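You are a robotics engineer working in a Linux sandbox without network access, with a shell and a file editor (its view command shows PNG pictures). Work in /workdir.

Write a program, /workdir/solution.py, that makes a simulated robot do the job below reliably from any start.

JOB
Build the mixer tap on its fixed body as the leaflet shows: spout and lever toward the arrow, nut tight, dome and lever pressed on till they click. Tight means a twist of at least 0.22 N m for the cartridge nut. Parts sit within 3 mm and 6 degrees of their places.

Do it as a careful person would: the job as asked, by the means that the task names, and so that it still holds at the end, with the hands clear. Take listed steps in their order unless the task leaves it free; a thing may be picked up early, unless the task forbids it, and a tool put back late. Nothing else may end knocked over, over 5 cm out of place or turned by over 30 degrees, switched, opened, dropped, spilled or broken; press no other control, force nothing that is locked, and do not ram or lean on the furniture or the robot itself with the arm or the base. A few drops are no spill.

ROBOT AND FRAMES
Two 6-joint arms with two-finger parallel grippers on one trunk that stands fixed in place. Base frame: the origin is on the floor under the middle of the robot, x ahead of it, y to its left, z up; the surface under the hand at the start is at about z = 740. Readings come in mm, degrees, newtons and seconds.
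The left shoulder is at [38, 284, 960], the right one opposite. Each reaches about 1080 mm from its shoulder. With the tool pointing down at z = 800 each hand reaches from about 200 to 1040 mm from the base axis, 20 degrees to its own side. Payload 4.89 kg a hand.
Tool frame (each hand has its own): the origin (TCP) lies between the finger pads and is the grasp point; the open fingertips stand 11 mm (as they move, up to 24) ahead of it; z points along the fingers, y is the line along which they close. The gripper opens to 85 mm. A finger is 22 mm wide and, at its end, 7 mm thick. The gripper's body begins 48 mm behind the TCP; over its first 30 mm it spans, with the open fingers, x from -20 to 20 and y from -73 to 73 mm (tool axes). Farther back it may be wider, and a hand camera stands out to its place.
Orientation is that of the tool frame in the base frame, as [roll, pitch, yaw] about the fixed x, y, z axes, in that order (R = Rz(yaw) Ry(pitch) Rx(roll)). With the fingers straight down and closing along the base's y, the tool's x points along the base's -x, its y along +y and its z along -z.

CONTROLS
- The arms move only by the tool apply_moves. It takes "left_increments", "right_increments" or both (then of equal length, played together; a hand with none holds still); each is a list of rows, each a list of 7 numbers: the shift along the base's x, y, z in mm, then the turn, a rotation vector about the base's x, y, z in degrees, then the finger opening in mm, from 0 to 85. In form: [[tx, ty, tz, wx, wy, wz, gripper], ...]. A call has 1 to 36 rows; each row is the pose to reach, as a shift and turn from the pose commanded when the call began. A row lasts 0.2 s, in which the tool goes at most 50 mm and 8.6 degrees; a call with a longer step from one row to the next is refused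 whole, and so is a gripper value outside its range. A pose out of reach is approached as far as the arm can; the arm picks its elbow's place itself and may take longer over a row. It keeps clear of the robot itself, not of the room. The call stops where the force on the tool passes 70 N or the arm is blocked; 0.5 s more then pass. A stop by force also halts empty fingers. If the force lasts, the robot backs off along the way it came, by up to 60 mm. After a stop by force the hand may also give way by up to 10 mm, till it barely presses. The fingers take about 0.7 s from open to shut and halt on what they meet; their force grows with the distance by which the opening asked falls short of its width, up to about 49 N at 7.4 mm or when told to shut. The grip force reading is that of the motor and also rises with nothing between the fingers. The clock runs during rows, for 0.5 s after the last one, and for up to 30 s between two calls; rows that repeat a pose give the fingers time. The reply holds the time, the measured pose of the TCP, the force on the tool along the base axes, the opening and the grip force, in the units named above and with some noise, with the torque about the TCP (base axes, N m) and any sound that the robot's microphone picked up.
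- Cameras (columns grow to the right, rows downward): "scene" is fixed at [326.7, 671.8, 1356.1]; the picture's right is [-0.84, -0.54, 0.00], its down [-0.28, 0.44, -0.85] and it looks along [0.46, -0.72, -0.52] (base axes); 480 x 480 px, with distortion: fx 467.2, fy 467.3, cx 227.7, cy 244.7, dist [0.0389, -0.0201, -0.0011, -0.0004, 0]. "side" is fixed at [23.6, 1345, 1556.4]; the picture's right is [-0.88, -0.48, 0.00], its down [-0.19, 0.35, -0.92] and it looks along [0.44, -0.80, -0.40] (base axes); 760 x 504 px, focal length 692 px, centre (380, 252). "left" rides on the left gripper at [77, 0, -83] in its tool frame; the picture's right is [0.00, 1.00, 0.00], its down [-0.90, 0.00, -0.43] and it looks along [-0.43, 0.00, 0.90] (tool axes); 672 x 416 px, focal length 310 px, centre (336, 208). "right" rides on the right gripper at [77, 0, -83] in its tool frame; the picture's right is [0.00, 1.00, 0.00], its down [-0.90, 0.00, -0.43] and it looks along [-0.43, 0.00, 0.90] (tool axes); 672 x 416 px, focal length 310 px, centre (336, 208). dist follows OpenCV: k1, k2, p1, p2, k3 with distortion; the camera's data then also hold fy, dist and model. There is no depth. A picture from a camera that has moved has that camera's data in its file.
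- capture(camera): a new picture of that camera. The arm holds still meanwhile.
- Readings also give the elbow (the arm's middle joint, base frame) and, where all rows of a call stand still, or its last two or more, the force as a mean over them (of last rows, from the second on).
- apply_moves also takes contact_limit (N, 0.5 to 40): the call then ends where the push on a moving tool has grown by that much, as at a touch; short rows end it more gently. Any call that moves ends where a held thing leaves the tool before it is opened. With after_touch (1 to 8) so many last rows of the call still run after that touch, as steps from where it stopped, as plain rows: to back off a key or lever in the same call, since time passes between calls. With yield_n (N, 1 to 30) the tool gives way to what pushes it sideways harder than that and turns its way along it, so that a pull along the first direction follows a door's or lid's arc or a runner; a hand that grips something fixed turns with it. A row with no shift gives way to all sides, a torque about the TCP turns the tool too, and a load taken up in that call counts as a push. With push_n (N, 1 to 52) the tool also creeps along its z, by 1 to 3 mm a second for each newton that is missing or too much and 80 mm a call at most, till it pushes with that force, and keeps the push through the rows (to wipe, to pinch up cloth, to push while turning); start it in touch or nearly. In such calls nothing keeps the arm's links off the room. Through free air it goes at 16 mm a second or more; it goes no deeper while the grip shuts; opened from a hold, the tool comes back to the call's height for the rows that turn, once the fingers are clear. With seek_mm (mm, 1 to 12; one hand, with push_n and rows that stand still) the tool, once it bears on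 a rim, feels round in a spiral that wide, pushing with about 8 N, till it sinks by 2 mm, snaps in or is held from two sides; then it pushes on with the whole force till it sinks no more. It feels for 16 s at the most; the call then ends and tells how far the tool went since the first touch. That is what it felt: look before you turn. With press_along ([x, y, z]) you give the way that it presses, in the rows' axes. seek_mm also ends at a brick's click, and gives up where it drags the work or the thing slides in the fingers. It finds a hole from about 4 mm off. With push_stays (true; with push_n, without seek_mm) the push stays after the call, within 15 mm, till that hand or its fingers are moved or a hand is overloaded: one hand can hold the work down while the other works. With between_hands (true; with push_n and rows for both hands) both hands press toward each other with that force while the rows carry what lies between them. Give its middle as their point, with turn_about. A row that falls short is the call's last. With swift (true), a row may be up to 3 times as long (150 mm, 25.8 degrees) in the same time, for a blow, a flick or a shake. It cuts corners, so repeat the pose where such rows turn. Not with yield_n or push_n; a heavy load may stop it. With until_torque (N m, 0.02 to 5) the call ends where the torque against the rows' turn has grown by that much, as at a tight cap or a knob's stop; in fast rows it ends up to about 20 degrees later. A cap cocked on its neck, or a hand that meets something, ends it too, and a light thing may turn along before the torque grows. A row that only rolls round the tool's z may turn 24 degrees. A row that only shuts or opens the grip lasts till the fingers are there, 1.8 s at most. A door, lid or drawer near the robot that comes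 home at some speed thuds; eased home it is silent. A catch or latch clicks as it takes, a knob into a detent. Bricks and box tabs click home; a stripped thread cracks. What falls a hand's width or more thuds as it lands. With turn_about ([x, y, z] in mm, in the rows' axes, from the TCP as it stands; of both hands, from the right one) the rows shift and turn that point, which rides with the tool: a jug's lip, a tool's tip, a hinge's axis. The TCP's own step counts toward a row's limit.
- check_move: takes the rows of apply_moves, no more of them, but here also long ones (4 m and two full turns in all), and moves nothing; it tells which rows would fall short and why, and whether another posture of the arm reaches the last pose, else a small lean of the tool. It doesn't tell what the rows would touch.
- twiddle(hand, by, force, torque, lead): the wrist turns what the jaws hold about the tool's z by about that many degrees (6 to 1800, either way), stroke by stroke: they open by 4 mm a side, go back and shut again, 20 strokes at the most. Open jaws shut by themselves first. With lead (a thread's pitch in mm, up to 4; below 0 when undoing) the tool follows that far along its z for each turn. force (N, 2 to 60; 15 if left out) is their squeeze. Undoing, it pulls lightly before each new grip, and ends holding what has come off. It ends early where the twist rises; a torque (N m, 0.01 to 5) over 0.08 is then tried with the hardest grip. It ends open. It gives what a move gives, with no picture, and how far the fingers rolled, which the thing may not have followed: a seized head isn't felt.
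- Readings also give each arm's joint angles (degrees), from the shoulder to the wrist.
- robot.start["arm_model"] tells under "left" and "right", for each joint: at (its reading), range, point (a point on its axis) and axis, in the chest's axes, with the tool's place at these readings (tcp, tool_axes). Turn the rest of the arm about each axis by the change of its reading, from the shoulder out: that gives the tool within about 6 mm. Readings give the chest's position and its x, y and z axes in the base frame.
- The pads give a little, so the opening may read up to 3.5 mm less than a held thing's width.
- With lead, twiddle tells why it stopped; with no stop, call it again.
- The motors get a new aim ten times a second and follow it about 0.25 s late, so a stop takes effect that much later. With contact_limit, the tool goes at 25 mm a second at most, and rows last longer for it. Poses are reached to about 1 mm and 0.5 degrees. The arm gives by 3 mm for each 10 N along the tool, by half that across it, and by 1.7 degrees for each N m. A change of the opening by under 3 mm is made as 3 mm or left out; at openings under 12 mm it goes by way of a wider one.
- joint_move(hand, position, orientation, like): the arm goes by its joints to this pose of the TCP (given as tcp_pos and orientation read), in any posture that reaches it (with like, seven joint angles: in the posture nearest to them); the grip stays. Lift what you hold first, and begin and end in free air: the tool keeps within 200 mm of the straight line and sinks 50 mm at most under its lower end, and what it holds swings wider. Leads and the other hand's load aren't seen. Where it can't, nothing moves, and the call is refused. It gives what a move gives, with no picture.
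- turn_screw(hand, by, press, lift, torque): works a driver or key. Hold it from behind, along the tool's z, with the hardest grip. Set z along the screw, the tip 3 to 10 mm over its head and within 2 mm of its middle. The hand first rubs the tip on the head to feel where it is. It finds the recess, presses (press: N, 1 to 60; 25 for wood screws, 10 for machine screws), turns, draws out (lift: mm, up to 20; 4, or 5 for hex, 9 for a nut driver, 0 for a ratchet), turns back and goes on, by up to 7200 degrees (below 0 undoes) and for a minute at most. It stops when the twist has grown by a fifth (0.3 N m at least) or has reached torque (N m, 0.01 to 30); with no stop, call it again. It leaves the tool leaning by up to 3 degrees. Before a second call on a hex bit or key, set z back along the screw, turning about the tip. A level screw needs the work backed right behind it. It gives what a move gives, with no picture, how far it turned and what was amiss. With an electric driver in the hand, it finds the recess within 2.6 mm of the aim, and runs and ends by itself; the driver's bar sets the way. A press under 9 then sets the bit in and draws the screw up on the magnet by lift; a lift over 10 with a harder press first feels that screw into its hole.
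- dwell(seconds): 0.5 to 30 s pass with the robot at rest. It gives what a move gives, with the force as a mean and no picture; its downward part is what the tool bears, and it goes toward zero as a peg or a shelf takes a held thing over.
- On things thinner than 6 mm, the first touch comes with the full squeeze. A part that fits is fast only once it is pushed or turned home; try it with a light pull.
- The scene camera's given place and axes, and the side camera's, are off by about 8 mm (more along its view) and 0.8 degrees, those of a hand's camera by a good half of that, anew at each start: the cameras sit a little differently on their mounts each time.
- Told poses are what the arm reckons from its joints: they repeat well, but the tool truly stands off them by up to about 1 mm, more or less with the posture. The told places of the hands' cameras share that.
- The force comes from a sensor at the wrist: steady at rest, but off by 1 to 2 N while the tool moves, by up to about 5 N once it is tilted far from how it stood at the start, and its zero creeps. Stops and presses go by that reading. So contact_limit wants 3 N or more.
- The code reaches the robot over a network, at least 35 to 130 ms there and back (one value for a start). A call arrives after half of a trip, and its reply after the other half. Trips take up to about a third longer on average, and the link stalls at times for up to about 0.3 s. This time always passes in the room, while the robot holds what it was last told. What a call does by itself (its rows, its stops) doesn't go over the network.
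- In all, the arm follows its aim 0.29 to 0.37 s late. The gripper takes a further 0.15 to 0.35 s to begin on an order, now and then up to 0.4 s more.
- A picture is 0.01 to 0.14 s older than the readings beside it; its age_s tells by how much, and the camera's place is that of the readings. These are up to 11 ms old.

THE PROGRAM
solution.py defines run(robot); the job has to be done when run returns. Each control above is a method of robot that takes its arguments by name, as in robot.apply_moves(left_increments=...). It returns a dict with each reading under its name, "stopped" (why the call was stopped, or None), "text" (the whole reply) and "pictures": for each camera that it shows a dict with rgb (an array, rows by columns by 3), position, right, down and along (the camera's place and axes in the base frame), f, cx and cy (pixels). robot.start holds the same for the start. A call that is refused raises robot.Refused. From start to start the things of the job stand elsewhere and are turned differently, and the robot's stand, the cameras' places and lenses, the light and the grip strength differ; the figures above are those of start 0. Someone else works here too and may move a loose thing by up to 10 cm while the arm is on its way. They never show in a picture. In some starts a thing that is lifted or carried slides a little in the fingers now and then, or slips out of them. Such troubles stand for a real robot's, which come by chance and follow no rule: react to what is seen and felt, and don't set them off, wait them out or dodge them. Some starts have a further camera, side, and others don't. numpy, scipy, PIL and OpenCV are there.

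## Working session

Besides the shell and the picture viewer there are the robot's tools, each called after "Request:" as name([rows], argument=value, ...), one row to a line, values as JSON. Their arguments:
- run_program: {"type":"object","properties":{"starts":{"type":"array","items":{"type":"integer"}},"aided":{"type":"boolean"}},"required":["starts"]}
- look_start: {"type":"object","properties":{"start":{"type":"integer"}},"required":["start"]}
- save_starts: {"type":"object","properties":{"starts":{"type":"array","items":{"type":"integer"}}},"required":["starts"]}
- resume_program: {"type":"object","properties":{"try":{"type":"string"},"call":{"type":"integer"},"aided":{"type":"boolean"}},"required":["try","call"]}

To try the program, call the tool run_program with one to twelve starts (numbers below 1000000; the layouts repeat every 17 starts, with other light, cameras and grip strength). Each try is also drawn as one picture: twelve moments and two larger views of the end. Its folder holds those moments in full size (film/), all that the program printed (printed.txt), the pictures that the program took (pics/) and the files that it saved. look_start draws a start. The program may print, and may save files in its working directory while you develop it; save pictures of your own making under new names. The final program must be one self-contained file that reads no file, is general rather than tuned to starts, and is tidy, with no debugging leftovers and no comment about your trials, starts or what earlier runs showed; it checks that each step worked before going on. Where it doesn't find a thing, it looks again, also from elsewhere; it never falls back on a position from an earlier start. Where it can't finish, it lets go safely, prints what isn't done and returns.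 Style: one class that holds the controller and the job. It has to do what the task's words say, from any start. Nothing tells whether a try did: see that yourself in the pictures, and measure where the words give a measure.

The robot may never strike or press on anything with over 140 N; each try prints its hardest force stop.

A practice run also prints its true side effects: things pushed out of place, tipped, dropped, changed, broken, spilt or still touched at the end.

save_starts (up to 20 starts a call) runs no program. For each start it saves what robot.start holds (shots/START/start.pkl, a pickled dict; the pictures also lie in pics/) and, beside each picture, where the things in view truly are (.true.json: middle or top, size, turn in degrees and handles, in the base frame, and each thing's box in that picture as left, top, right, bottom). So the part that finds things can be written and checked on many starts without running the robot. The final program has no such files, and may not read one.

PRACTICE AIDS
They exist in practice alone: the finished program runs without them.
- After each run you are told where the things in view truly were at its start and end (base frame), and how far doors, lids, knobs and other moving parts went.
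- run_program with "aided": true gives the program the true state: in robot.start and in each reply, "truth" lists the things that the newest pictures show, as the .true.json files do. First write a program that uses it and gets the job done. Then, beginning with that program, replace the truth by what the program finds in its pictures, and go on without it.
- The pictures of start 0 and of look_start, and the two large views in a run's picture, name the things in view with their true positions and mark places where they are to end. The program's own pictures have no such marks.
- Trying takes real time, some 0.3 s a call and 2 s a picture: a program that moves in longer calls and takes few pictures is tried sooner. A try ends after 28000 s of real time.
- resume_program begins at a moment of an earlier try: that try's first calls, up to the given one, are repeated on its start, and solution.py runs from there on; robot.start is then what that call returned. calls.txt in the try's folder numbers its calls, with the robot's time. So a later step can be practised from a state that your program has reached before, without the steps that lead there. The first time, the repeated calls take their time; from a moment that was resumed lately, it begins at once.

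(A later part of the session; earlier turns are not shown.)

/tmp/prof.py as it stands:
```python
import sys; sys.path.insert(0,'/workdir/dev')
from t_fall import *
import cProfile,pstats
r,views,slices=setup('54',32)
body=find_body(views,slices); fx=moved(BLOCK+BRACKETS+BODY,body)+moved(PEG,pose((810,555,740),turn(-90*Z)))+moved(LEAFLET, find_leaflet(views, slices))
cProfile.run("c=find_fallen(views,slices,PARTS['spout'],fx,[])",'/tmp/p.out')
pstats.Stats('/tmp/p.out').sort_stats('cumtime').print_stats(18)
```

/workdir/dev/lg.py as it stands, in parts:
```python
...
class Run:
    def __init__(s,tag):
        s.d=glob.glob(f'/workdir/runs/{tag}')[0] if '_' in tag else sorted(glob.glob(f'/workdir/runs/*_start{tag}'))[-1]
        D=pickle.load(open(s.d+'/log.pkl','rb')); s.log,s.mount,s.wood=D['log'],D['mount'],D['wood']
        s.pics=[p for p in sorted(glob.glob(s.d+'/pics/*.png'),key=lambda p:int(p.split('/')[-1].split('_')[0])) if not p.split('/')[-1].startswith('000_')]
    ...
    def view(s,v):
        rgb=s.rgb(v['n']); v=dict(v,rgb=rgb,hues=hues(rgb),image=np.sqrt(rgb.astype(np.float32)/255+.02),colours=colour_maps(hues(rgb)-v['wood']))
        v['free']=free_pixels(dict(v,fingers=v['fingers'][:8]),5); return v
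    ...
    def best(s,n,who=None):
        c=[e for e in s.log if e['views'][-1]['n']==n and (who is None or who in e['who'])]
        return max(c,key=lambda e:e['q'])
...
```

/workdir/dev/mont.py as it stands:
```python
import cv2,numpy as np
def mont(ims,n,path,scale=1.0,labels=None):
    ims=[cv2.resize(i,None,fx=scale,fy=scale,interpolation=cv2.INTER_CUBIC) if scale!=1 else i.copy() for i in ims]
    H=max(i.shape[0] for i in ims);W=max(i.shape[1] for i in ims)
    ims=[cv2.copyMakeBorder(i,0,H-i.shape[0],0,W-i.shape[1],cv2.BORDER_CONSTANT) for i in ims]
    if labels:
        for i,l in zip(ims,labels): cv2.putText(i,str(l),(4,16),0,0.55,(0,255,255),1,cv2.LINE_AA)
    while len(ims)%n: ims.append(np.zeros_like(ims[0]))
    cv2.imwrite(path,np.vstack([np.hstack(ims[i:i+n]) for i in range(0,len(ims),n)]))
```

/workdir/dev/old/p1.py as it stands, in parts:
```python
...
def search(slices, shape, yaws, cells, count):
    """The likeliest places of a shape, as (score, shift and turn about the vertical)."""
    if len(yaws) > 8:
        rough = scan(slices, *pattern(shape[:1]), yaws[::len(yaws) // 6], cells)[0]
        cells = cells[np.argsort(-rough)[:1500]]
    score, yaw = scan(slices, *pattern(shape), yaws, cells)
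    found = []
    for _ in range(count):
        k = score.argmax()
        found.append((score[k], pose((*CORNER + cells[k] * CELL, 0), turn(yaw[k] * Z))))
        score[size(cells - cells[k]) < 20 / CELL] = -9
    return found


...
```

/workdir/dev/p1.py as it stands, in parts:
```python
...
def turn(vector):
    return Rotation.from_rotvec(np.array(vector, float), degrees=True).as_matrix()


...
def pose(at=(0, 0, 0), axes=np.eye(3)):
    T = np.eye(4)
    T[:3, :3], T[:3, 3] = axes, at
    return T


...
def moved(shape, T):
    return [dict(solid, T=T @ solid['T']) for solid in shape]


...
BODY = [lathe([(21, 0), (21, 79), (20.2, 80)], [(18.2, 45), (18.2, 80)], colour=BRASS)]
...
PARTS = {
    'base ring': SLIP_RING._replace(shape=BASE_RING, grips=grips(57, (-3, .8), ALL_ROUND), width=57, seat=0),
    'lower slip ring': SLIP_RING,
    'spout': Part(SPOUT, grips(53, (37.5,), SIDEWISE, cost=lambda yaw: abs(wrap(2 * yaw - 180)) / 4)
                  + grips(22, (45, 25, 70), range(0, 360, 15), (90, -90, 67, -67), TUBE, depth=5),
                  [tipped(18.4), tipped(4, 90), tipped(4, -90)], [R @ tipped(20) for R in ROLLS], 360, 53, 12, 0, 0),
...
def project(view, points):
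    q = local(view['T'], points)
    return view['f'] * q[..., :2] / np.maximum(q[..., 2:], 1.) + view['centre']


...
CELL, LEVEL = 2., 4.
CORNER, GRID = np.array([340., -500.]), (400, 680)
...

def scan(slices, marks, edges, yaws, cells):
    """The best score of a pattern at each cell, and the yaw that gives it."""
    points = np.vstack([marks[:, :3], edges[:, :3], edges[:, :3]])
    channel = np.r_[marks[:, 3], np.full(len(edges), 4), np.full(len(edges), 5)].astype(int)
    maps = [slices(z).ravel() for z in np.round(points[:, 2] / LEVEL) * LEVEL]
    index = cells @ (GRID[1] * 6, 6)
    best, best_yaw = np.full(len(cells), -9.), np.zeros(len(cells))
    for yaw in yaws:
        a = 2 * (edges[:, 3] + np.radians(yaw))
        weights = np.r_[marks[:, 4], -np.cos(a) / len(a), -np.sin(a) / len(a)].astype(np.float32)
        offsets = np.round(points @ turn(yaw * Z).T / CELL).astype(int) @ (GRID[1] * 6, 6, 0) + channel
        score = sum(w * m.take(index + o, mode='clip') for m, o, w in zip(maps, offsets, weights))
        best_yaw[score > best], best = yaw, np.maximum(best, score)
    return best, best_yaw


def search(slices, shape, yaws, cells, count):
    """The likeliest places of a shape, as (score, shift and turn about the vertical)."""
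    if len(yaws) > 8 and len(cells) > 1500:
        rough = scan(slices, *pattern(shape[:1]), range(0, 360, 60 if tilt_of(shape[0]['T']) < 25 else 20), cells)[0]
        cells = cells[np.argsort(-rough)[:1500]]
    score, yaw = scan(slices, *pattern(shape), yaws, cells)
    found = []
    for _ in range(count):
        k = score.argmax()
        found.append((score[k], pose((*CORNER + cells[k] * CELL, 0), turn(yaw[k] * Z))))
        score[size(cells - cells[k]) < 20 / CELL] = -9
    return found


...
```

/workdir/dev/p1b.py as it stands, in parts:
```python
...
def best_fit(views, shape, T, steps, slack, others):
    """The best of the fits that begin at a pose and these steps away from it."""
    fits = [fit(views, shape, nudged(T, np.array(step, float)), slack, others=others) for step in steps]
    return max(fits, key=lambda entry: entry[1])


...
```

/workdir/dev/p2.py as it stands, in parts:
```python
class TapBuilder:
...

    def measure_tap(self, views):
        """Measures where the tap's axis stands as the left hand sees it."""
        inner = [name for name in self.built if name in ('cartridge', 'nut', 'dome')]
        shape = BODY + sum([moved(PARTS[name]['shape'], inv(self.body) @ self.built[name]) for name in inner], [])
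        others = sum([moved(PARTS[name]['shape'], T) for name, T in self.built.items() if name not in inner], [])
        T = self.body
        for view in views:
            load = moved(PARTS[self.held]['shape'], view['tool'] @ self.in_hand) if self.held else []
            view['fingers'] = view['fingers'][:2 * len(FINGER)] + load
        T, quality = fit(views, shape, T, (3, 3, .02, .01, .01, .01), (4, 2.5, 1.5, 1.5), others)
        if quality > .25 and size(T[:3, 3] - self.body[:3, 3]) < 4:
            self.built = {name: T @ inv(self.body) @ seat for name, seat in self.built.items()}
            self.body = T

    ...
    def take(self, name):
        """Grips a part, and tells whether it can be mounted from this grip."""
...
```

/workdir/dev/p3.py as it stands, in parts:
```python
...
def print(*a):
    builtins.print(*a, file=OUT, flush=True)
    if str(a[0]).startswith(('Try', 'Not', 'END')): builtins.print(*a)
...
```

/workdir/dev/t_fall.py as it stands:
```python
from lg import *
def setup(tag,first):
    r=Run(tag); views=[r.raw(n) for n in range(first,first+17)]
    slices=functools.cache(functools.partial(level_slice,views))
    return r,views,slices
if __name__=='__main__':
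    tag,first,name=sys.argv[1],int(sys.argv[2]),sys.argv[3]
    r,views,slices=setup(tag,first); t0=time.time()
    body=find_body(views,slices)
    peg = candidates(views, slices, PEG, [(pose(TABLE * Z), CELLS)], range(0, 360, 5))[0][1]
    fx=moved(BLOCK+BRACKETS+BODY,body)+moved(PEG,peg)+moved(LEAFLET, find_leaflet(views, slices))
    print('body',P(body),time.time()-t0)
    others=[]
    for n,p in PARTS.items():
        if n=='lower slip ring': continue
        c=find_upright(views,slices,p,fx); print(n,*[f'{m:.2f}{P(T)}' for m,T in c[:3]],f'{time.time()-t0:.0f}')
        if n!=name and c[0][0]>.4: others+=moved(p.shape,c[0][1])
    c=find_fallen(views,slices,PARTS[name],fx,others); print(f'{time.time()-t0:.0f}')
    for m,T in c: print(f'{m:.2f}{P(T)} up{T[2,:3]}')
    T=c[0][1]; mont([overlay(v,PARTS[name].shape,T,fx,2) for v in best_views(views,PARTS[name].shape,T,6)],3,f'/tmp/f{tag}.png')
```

```bash
cd /workdir/dev; python - <<'E'
s=open('p1.py').read()
a=s.index("def scan("); b=s.index("def search(")
s=s[:a]+'''def scan(slices, marks, edges, yaws, cells):
    """The best score of a pattern at each cell, and the yaw that gives it."""
    yaws, points = np.array(yaws, float), np.vstack([marks[:, :3], edges[:, :3], edges[:, :3]])
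    channel = np.r_[marks[:, 3], np.full(len(edges), 4), np.full(len(edges), 5)].astype(int)
    a = 2 * (edges[:, 3:] + np.radians(yaws))
    weights = np.vstack([np.tile(marks[:, 4:], len(yaws)), -np.cos(a) / len(a), -np.sin(a) / len(a)]).astype(np.float32)
    offsets = np.round(turn(np.outer(yaws, Z)) @ points.T / CELL).astype(int).T.swapaxes(1, 2) @ (GRID[1] * 6, 6, 0)
    index, score = cells @ (GRID[1] * 6, 6), np.zeros((len(yaws), len(cells)), np.float32)
    for z, offset, weight in zip(np.round(points[:, 2] / LEVEL) * LEVEL, offsets + channel[:, None], weights):
        score += weight[:, None] * slices(z).take(offset[:, None] + index, mode='clip')
    return score.max(0), yaws[score.argmax(0)]


'''+s[b:]
s=s.replace('''    if len(yaws) > 8 and len(cells) > 1500:''','''    if len(yaws) > 8:''')
s=s.replace("cells = cells[np.argsort(-rough)[:1500]]","cells = cells[np.argsort(-rough)[:min(len(cells) // 20 + 20, 1500)]]")
open('p1.py','w').write(s)
E
python /tmp/prof.py | tail -22 | cut -c1-150 & python t_fall.py 51 35 spout | head -12; wait
```

```text
   ncalls  tottime  percall  cumtime  percall filename:lineno(function)
        1    0.000    0.000  102.898  102.898 {built-in method builtins.exec}
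        1    0.001    0.001  102.898  102.898 <string>:1(<module>)
        1    0.141    0.141  102.897  102.897 <string>:635(find_fallen)
        1    0.019    0.019   98.796   98.796 <string>:585(candidates)
      324    0.154    0.000   90.304    0.279 <string>:506(search)
      648   11.313    0.017   64.817    0.100 <string>:493(scan)
       45   24.671    0.548   31.462    0.699 <string>:449(level_slice)
      648    1.085    0.002   25.029    0.039 <string>:474(pattern)
   165072   23.771    0.000   23.771    0.000 {method 'take' of 'numpy.ndarray' objects}
     3984   11.403    0.003   23.531    0.006 <string>:103(distance)
       16    0.049    0.003    8.029    0.502 <string>:403(fit)
     2040    0.953    0.000    7.819    0.004 <string>:177(ray_clear)
      560    0.110    0.000    7.731    0.014 <string>:387(edge_rows)
    21392    7.401    0.000    7.401    0.000 <string>:63(local)
      832    0.063    0.000    5.046    0.006 <string>:365(visible)
    10312    3.774    0.000    3.774    0.000 {built-in method numpy._core._multiarray_umath.interp}
     1224    0.402    0.000    3.187    0.003 <string>:133(outline)


body (774.5,118.5,778.0|t0.0 y90.2) 11.257582187652588
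base ring 0.62(814.0,-206.9,761.0|t0.0 y-0.0) 0.30(823.3,-210.4,740.0|t0.0 y0.0) 0.23(914.8,15.2,761.0|t0.0 y0.0) 15
spout 0.19(1003.2,-52.2,747.5|t18.3 y92.1) 0.18(1003.8,271.5,741.8|t2.6 y-109.0) 0.18(1000.9,-35.1,747.0|t18.6 y93.8) 37
upper slip ring 1.17(814.9,-207.3,761.0|t0.0 y-0.0) 0.39(922.0,13.0,761.0|t0.0 y0.0) 0.28(828.4,-210.2,740.0|t0.0 y-0.0) 39
cartridge 0.59(674.8,-71.1,740.0|t0.0 y-151.6) 0.11(716.8,81.3,778.0|t0.0 y172.1) 0.11(1043.9,43.3,778.0|t0.0 y-120.1) 41
nut 1.02(926.6,-80.3,740.0|t0.0 y21.1) 0.24(776.6,121.0,778.0|t0.0 y10.5) 0.23(820.5,-205.8,740.0|t0.0 y0.7) 44
dome 0.72(923.5,13.6,740.0|t0.0 y0.0) 0.37(816.1,-207.7,740.0|t0.0 y-0.0) 0.15(848.9,295.2,740.0|t0.0 y0.0) 46
lever 0.82(850.2,302.5,740.0|t0.0 y-31.4) 0.25(862.1,294.7,740.0|t0.0 y-30.8) 0.22(1017.4,33.0,740.0|t0.0 y-97.9) 49
126
0.54(718.4,232.1,786.2|t19.2 y-82.3) up[-0.33 -0.    0.94]
0.53(718.5,231.9,786.1|t18.9 y-82.4) up[-0.32 -0.    0.95]
0.26(693.4,147.8,762.6|t54.8 y-88.0) up[-0.08 -0.81  0.58]
```

```bash
cd /workdir/dev; grep -B1 "ON TAP" ../runs/020_start53/log.txt | cut -c1-120; python lg.py 53 5 3 23:offset 29:offset 54:offset 60:offset 75:offset 2>&1 | tail -3
```

```text
   best_fit x2 pic[23] q0.61 d[ 0.    0.    0.43 -0.    0.   -0.  ] -> (725.6,219.3,778.4|t0.0 y60.0)
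   ON TAP base ring [ 0.43 -0.  ]
--
   best_fit x2 pic[29] q0.65 d[-0.    0.   -5.79  0.   -0.    0.  ] -> (725.3,219.6,785.2|t0.0 y70.1)
   ON TAP lower slip ring [-0.79  0.  ]
--
   best_fit x2 pic[54] q0.36 d[ 0.   -0.   -1.93  0.    0.01 -0.48] -> (725.6,219.4,788.1|t0.0 y89.3)
   ON TAP spout [-1.93 -0.48]
--
   best_fit x2 pic[60] q0.71 d[-0.    0.01 -1.95 -0.   -0.   -0.  ] -> (725.5,219.4,838.1|t0.0 y-109.9)
   ON TAP upper slip ring [-1.95 -0.  ]
--
   best_fit x2 pic[75] q0.70 d[-0.   -0.03 -0.22  0.02 -0.   -0.7 ] -> (725.5,219.2,821.8|t0.0 y179.1)
   ON TAP cartridge [-0.22 -0.7 ]
--
   best_fit x2 pic[82] q0.66 d[-0.    0.03 -0.09  0.   -0.01 -4.59] -> (724.8,219.5,847.9|t0.0 y-49.9)
   ON TAP nut [-0.09 -4.59]
--
   best_fit x2 pic[88] q0.64 d[-0.01  0.05  0.15 -0.02 -0.01 -0.  ] -> (726.0,219.1,845.2|t0.0 y-49.5)
   ON TAP dome [ 0.15 -0.  ]
--
   best_fit x2 pic[94] q0.47 d[ 0.01 -0.03  1.5   0.01  0.    1.9 ] -> (724.5,219.2,876.0|t0.0 y91.7)
   ON TAP lever [1.5 1.9]
  File "/workdir/dev/lg.py", line 21, in best
    return max(c,key=lambda e:e['q'])
ValueError: max() iterable argument is empty
```

```bash
cd /workdir/dev; python lg.py 53 4 3 23:best 29:best 54:best 60:best 75:best 82:best 88:best 94:best 2>&1 | tail -3
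```

```text
(no output)
```

View /tmp/a.png

```text
read_image /tmp/a.png failed: ret.returncode=1, ret.stderr=b'convert: the picture is 4920x2412 pixels; each side may be at most 4096\n'
```

```bash
cd /workdir/dev; cat > /tmp/v.py <<'E'
import sys; sys.path.insert(0,'/workdir/dev')
from lg import *
r=Run('53'); ims=[]
for n in (23,29,54,60,75,82,88,94):
    e=r.best(n,'best'); v=r.view(e['views'][0]); c=project(v,np.array([725.,219,835])).astype(int)
    ims.append(cv2.resize(v['rgb'][max(c[1]-130,0):c[1]+90,c[0]-80:c[0]+80,::-1],None,fx=2.6,fy=2.6,interpolation=cv2.INTER_CUBIC))
mont(ims,4,'/tmp/a.png')
E
python /tmp/v.py
```

```text
(no output)
```

View /tmp/a.png

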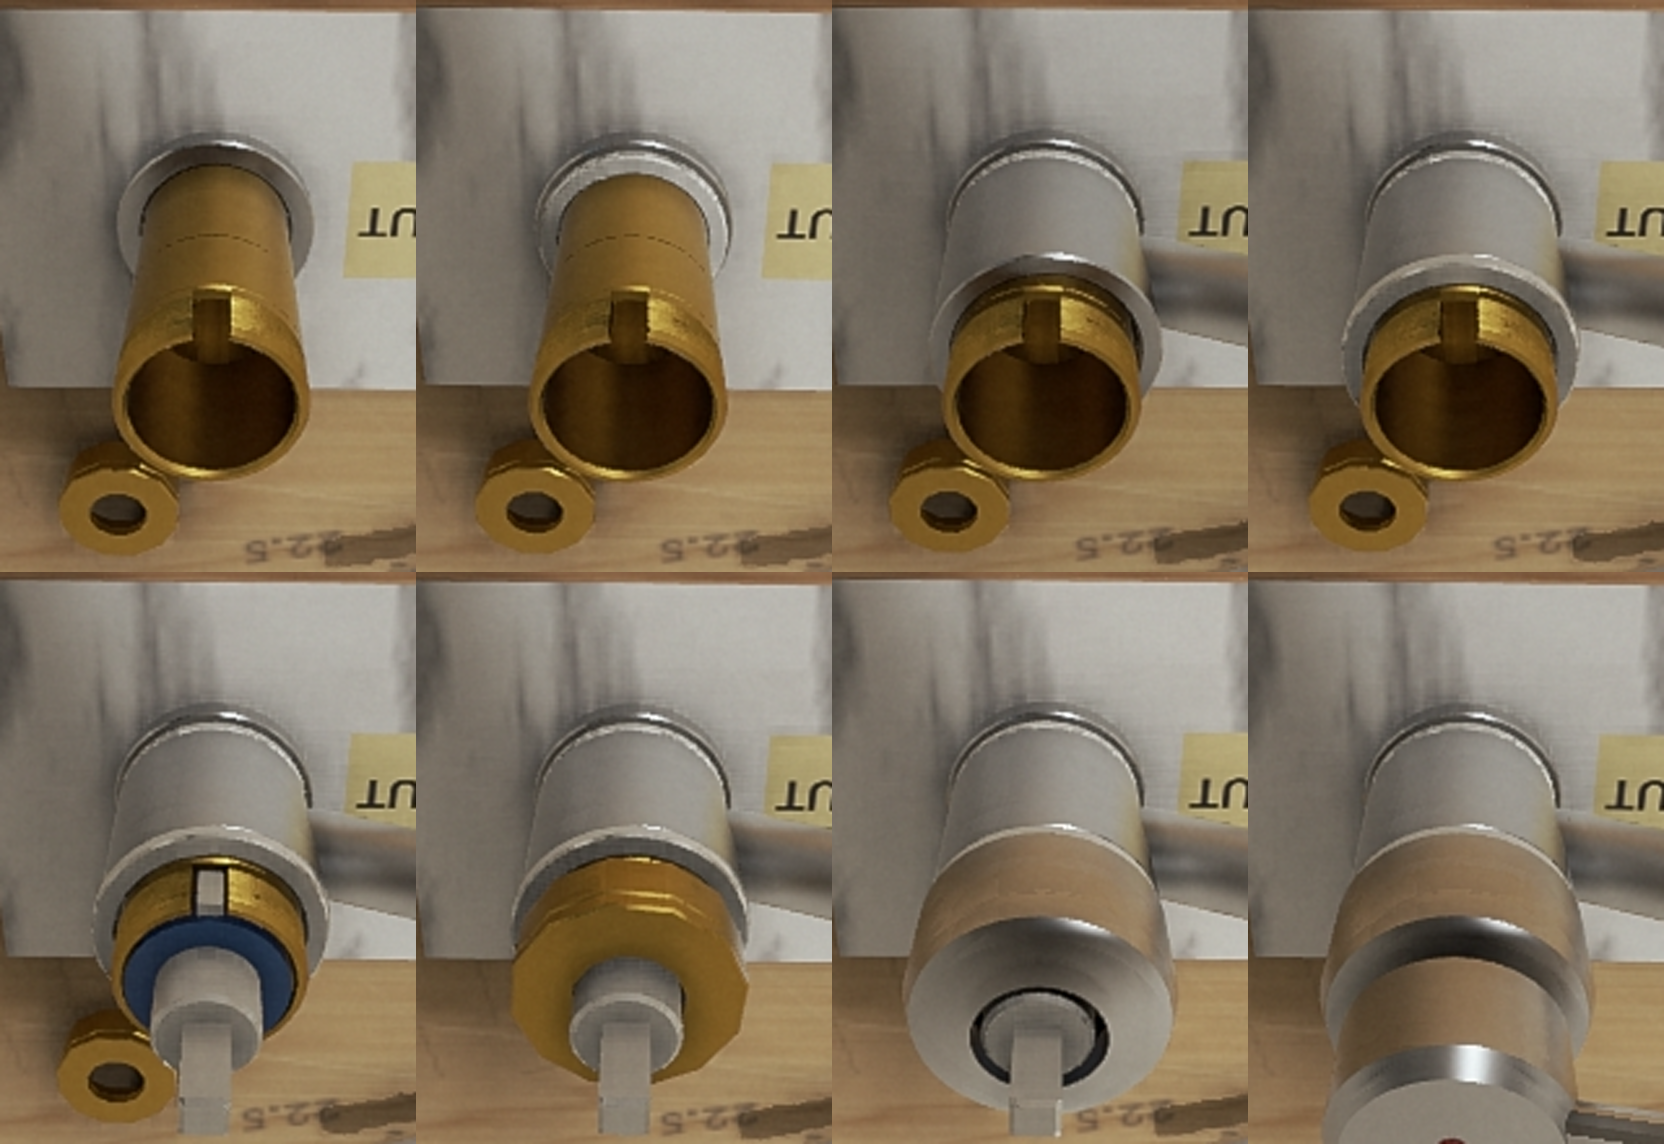

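```bash
cd /workdir/dev; cat > t_ontap.py <<'E'
from lg import *
import re
names=list(PARTS)
def seat(body,n):
    p=PARTS[n]; return body@pose(p.seat*Z,turn((p.aim or 0)*Z))
res={}
for tag in sys.argv[1:]:
    r=Run(tag); L=open(r.d+'/log.txt').read().split('\n')
    for i,l in enumerate(L):
        if 'ON TAP' not in l: continue
        name=l.split('ON TAP ')[1].split(' [')[0]; n=int(re.search(r'pic\[(\d+)',L[i-1]).group(1))
        e=r.best(n,'measure_tap'); v=r.view(e['views'][0]); k=names.index(name)
        for var,body in (('upd',e['T']),('old',e['T0'])):
          for j in (k,k+1):
            if j>7: continue
            others=moved(BODY,body)+sum([moved(PARTS[m].shape,seat(body,m)) for m in names[:j]],[])
            S=seat(body,names[j])
            T,q=best_fit([v],PARTS[names[j]].shape,S,[(0,0,z,0,0,0) for z in (-4,0,4)],(.02,.02,9,.02,.02,9),others)
            res.setdefault((names[j],'present' if j==k else 'absent',var),[]).append(f'{T[2,3]-S[2,3]:.1f}/{q:.2f}')
for k in sorted(res,key=lambda k:(names.index(k[0]),k[2],k[1])): print(k,*res[k])
E
python t_ontap.py 53 54 55 56 57 58
```

```text
Traceback (most recent call last):
  File "/workdir/dev/t_ontap.py", line 8, in <module>
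    r=Run(tag); L=open(r.d+'/log.txt').read().split('\n')
  File "/workdir/dev/lg.py", line 9, in __init__
    D=pickle.load(open(s.d+'/log.pkl','rb')); s.log,s.mount,s.wood=D['log'],D['mount'],D['wood']
                  ~~~~^^^^^^^^^^^^^^^^^^^^^
FileNotFoundError: [Errno 2] No such file or directory: '/workdir/runs/021_start58/log.pkl'
```

```bash
cd /workdir/dev; sed -i "s#sorted(glob.glob(f'/workdir/runs/\*_start{tag}'))\[-1\]#sorted(glob.glob(f'/workdir/runs/*_start{tag}/log.pkl'))[-1][:-8]#" lg.py; python t_ontap.py 53 54 55 56 57 58
```

```text
('base ring', 'present', 'old') -1.6/0.72 0.4/0.70 0.5/0.61 1.3/0.56 0.3/0.54 -1.5/0.65
('base ring', 'present', 'upd') -1.3/0.63 -0.4/0.68 -0.2/0.57 0.3/0.60 -0.1/0.55 -3.0/0.61
('lower slip ring', 'absent', 'old') -3.3/0.52 6.9/0.42 -3.0/0.40 -4.0/0.00 3.0/0.32 1.6/0.28
('lower slip ring', 'present', 'old') -0.2/0.70 -1.2/0.73 -0.5/0.62 -1.0/0.67 0.1/0.58 -1.4/0.64
('lower slip ring', 'absent', 'upd') 5.8/0.41 6.0/0.41 1.5/0.28 6.0/0.34 6.2/0.31 6.1/0.35
('lower slip ring', 'present', 'upd') -1.4/0.64 -2.5/0.77 -1.1/0.49 -2.9/0.62 -2.3/0.58 -2.0/0.64
('spout', 'absent', 'old') -4.8/0.23 6.8/0.25 9.3/0.19 3.5/0.17 -3.7/0.19 5.7/0.19
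('spout', 'present', 'old') -4.4/0.43 3.9/0.32 -0.2/0.36 -0.2/0.50 -1.3/0.44
('spout', 'absent', 'upd') 8.1/0.25 -1.7/0.26 8.0/0.20 -1.8/0.21 7.8/0.20 -1.7/0.21
('spout', 'present', 'upd') -3.8/0.38 3.1/0.31 -2.4/0.39 -2.0/0.36 -1.7/0.44
('upper slip ring', 'absent', 'old') 1.3/0.48 -0.6/0.44 -0.4/0.49 -4.5/0.49 0.1/0.41
('upper slip ring', 'present', 'old') -0.4/0.71 -1.1/0.60 0.7/0.65 0.4/0.70
('upper slip ring', 'absent', 'upd') -0.9/0.54 -1.4/0.44 -1.9/0.51 -2.2/0.49 -4.3/0.49
('upper slip ring', 'present', 'upd') -2.0/0.71 -1.9/0.58 -0.8/0.70 -0.7/0.67
('cartridge', 'absent', 'old') -1.3/0.33 -2.5/0.31 -2.0/0.38 -2.2/0.35
('cartridge', 'present', 'old') 1.2/0.56 0.0/0.57 1.0/0.55 0.1/0.52
('cartridge', 'absent', 'upd') -2.2/0.32 -3.0/0.26 -2.9/0.32 -2.8/0.34
('cartridge', 'present', 'upd') -0.5/0.69 -0.3/0.58 0.1/0.54 -0.5/0.61
('nut', 'absent', 'old') -2.0/0.29 -3.0/0.27 4.2/0.25 3.2/0.27
('nut', 'present', 'old') -0.0/0.61 -1.0/0.61 0.3/0.64 -0.4/0.63
('nut', 'absent', 'upd') -3.5/0.35 -3.4/0.25 3.0/0.27 3.0/0.28
('nut', 'present', 'upd') -0.1/0.64 -0.1/0.69 0.1/0.59 0.1/0.64
('dome', 'absent', 'old') -6.9/0.30 -4.3/0.28 -1.3/0.28 -3.0/0.29
('dome', 'present', 'old') 1.6/0.63 1.0/0.48 1.6/0.57 1.5/0.50
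('dome', 'absent', 'upd') -7.0/0.30 2.7/0.23 -6.8/0.28 -6.7/0.27
('dome', 'present', 'upd') 0.1/0.63 0.1/0.54 0.1/0.58 0.1/0.58
('lever', 'absent', 'old') 4.6/0.21 0.9/0.13 -5.0/0.16 4.1/0.17
('lever', 'present', 'old') 1.6/0.42 1.0/0.42 1.7/0.42 2.3/0.45
('lever', 'absent', 'upd') -2.0/0.21 0.6/0.13 -5.5/0.13 0.9/0.17
('lever', 'present', 'upd') 1.5/0.49 0.7/0.37 2.4/0.43 2.7/0.41
```

```bash
cd /workdir/dev; grep -h "twiddle\|'by'" ../runs/020_start5[3567]/log.txt | cut -c1-260; grep -h -A12 "press_on" ../runs/020_start53/log.txt | cut -c1-200 | head -40
```

```text
   [280] left {'hand': 'left', 'by': 900, 'force': 20, 'torque': 0.35, 'lead': 1.5} [725.1, 219.2, 876.3] F[0.7, 0.1, 0.0] w73.2  900.0 
   [281] left {'hand': 'left', 'by': 900, 'force': 20, 'torque': 0.35, 'lead': 1.5} [725.1, 219.1, 874.3] F[0.1, 0.3, -0.6] w73.2  541.0 the twist at the wrist rose to the torque asked for
   [230] left {'hand': 'left', 'by': 900, 'force': 20, 'torque': 0.35, 'lead': 1.5} [725.0, 219.3, 876.0] F[0.0, 0.3, 0.4] w73.6  900.0 
   [231] left {'hand': 'left', 'by': 900, 'force': 20, 'torque': 0.35, 'lead': 1.5} [725.3, 219.4, 874.0] F[-0.1, 0.6, 0.4] w73.6  528.0 the twist at the wrist rose to the torque asked for
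   [544] left {'hand': 'left', 'by': 900, 'force': 20, 'torque': 0.35, 'lead': 1.5} [725.3, 68.8, 874.6] F[-0.4, -0.7, -0.9] w72.9  900.0 
   [545] left {'hand': 'left', 'by': 900, 'force': 20, 'torque': 0.35, 'lead': 1.5} [725.1, 68.8, 873.3] F[-0.1, -0.2, -0.9] w72.9  535.0 the twist at the wrist rose to the torque asked for
   [575] left {'hand': 'left', 'by': 900, 'force': 20, 'torque': 0.35, 'lead': 1.5} [775.0, 69.4, 875.1] F[0.8, 1.3, 0.2] w73.2  900.0 
   [576] left {'hand': 'left', 'by': 900, 'force': 20, 'torque': 0.35, 'lead': 1.5} [775.5, 69.1, 873.6] F[1.7, 0.6, 0.2] w73.2  531.0 the twist at the wrist rose to the torque asked for
press_on ('dome',) [307] t=744 cpu=114
   [314] left {'contact_limit': 4} [725.2, 218.9, 897.7] F[-0.5, 0.1, 0.5] w30.5   stopped in row 9 (left hand): the force on the tool changed by as much as w
   [315] left {'push_n': 15} [725.7, 218.9, 896.5] F[-4.0, 0.7, 14.4] w30.8 snap  
   measure_tap x1 pic[88] q0.61 d[ 1.55 -0.41  0.    0.    0.    0.  ] -> (726.0,219.1,778.0|t0.0 y89.8)
   best_fit x2 pic[88] q0.64 d[-0.01  0.05  0.15 -0.02 -0.01 -0.  ] -> (726.0,219.1,845.2|t0.0 y-49.5)
   ON TAP dome [ 0.15 -0.  ]
take ('lever',) [320] t=765 cpu=115
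   plan left (874.6,390.0,765.0|t0.0 y-80.5) direct=True
   follow_up x1 pic[89] q0.60 d[-0.5   0.86  0.   -0.   -0.    0.16] -> (874.1,390.9,740.0|t0.0 y-80.3)
   colour 0.80
   follow_up x1 pic[90] q0.49 d[-0.47 -0.29  0.   -0.    0.    0.19] -> (873.7,390.6,740.0|t0.0 y-80.1)
   colour 0.91
   shut w43.5 f39.5
--
press_on ('lever',) [343] t=807 cpu=117
   [350] left {'contact_limit': 4} [725.1, 217.6, 925.8] F[-0.3, 0.3, 0.6] w14.5   stopped in row 8 (left hand): the force on the tool changed by as much as w
   [351] left {'push_n': 15} [725.1, 217.6, 925.6] F[-2.4, 0.9, 14.1] w14.5   
   [352] left {'push_n': 24} [725.2, 217.5, 925.4] F[-4.0, 1.3, 23.7] w14.8   
   [353] left {'push_n': 33} [725.1, 218.0, 924.5] F[-5.8, 1.8, 32.4] w12.8 snap  
   measure_tap x1 pic[94] q0.65 d[ 0.4   0.77 -0.   -0.   -0.   -0.  ] -> (724.5,219.3,778.0|t0.0 y89.8)
   best_fit x2 pic[94] q0.47 d[ 0.01 -0.03  1.5   0.01  0.    1.9 ] -> (724.5,219.2,876.0|t0.0 y91.7)
   ON TAP lever [1.5 1.9]
END t=841 cpu=118 pics=94 troubles=1
```

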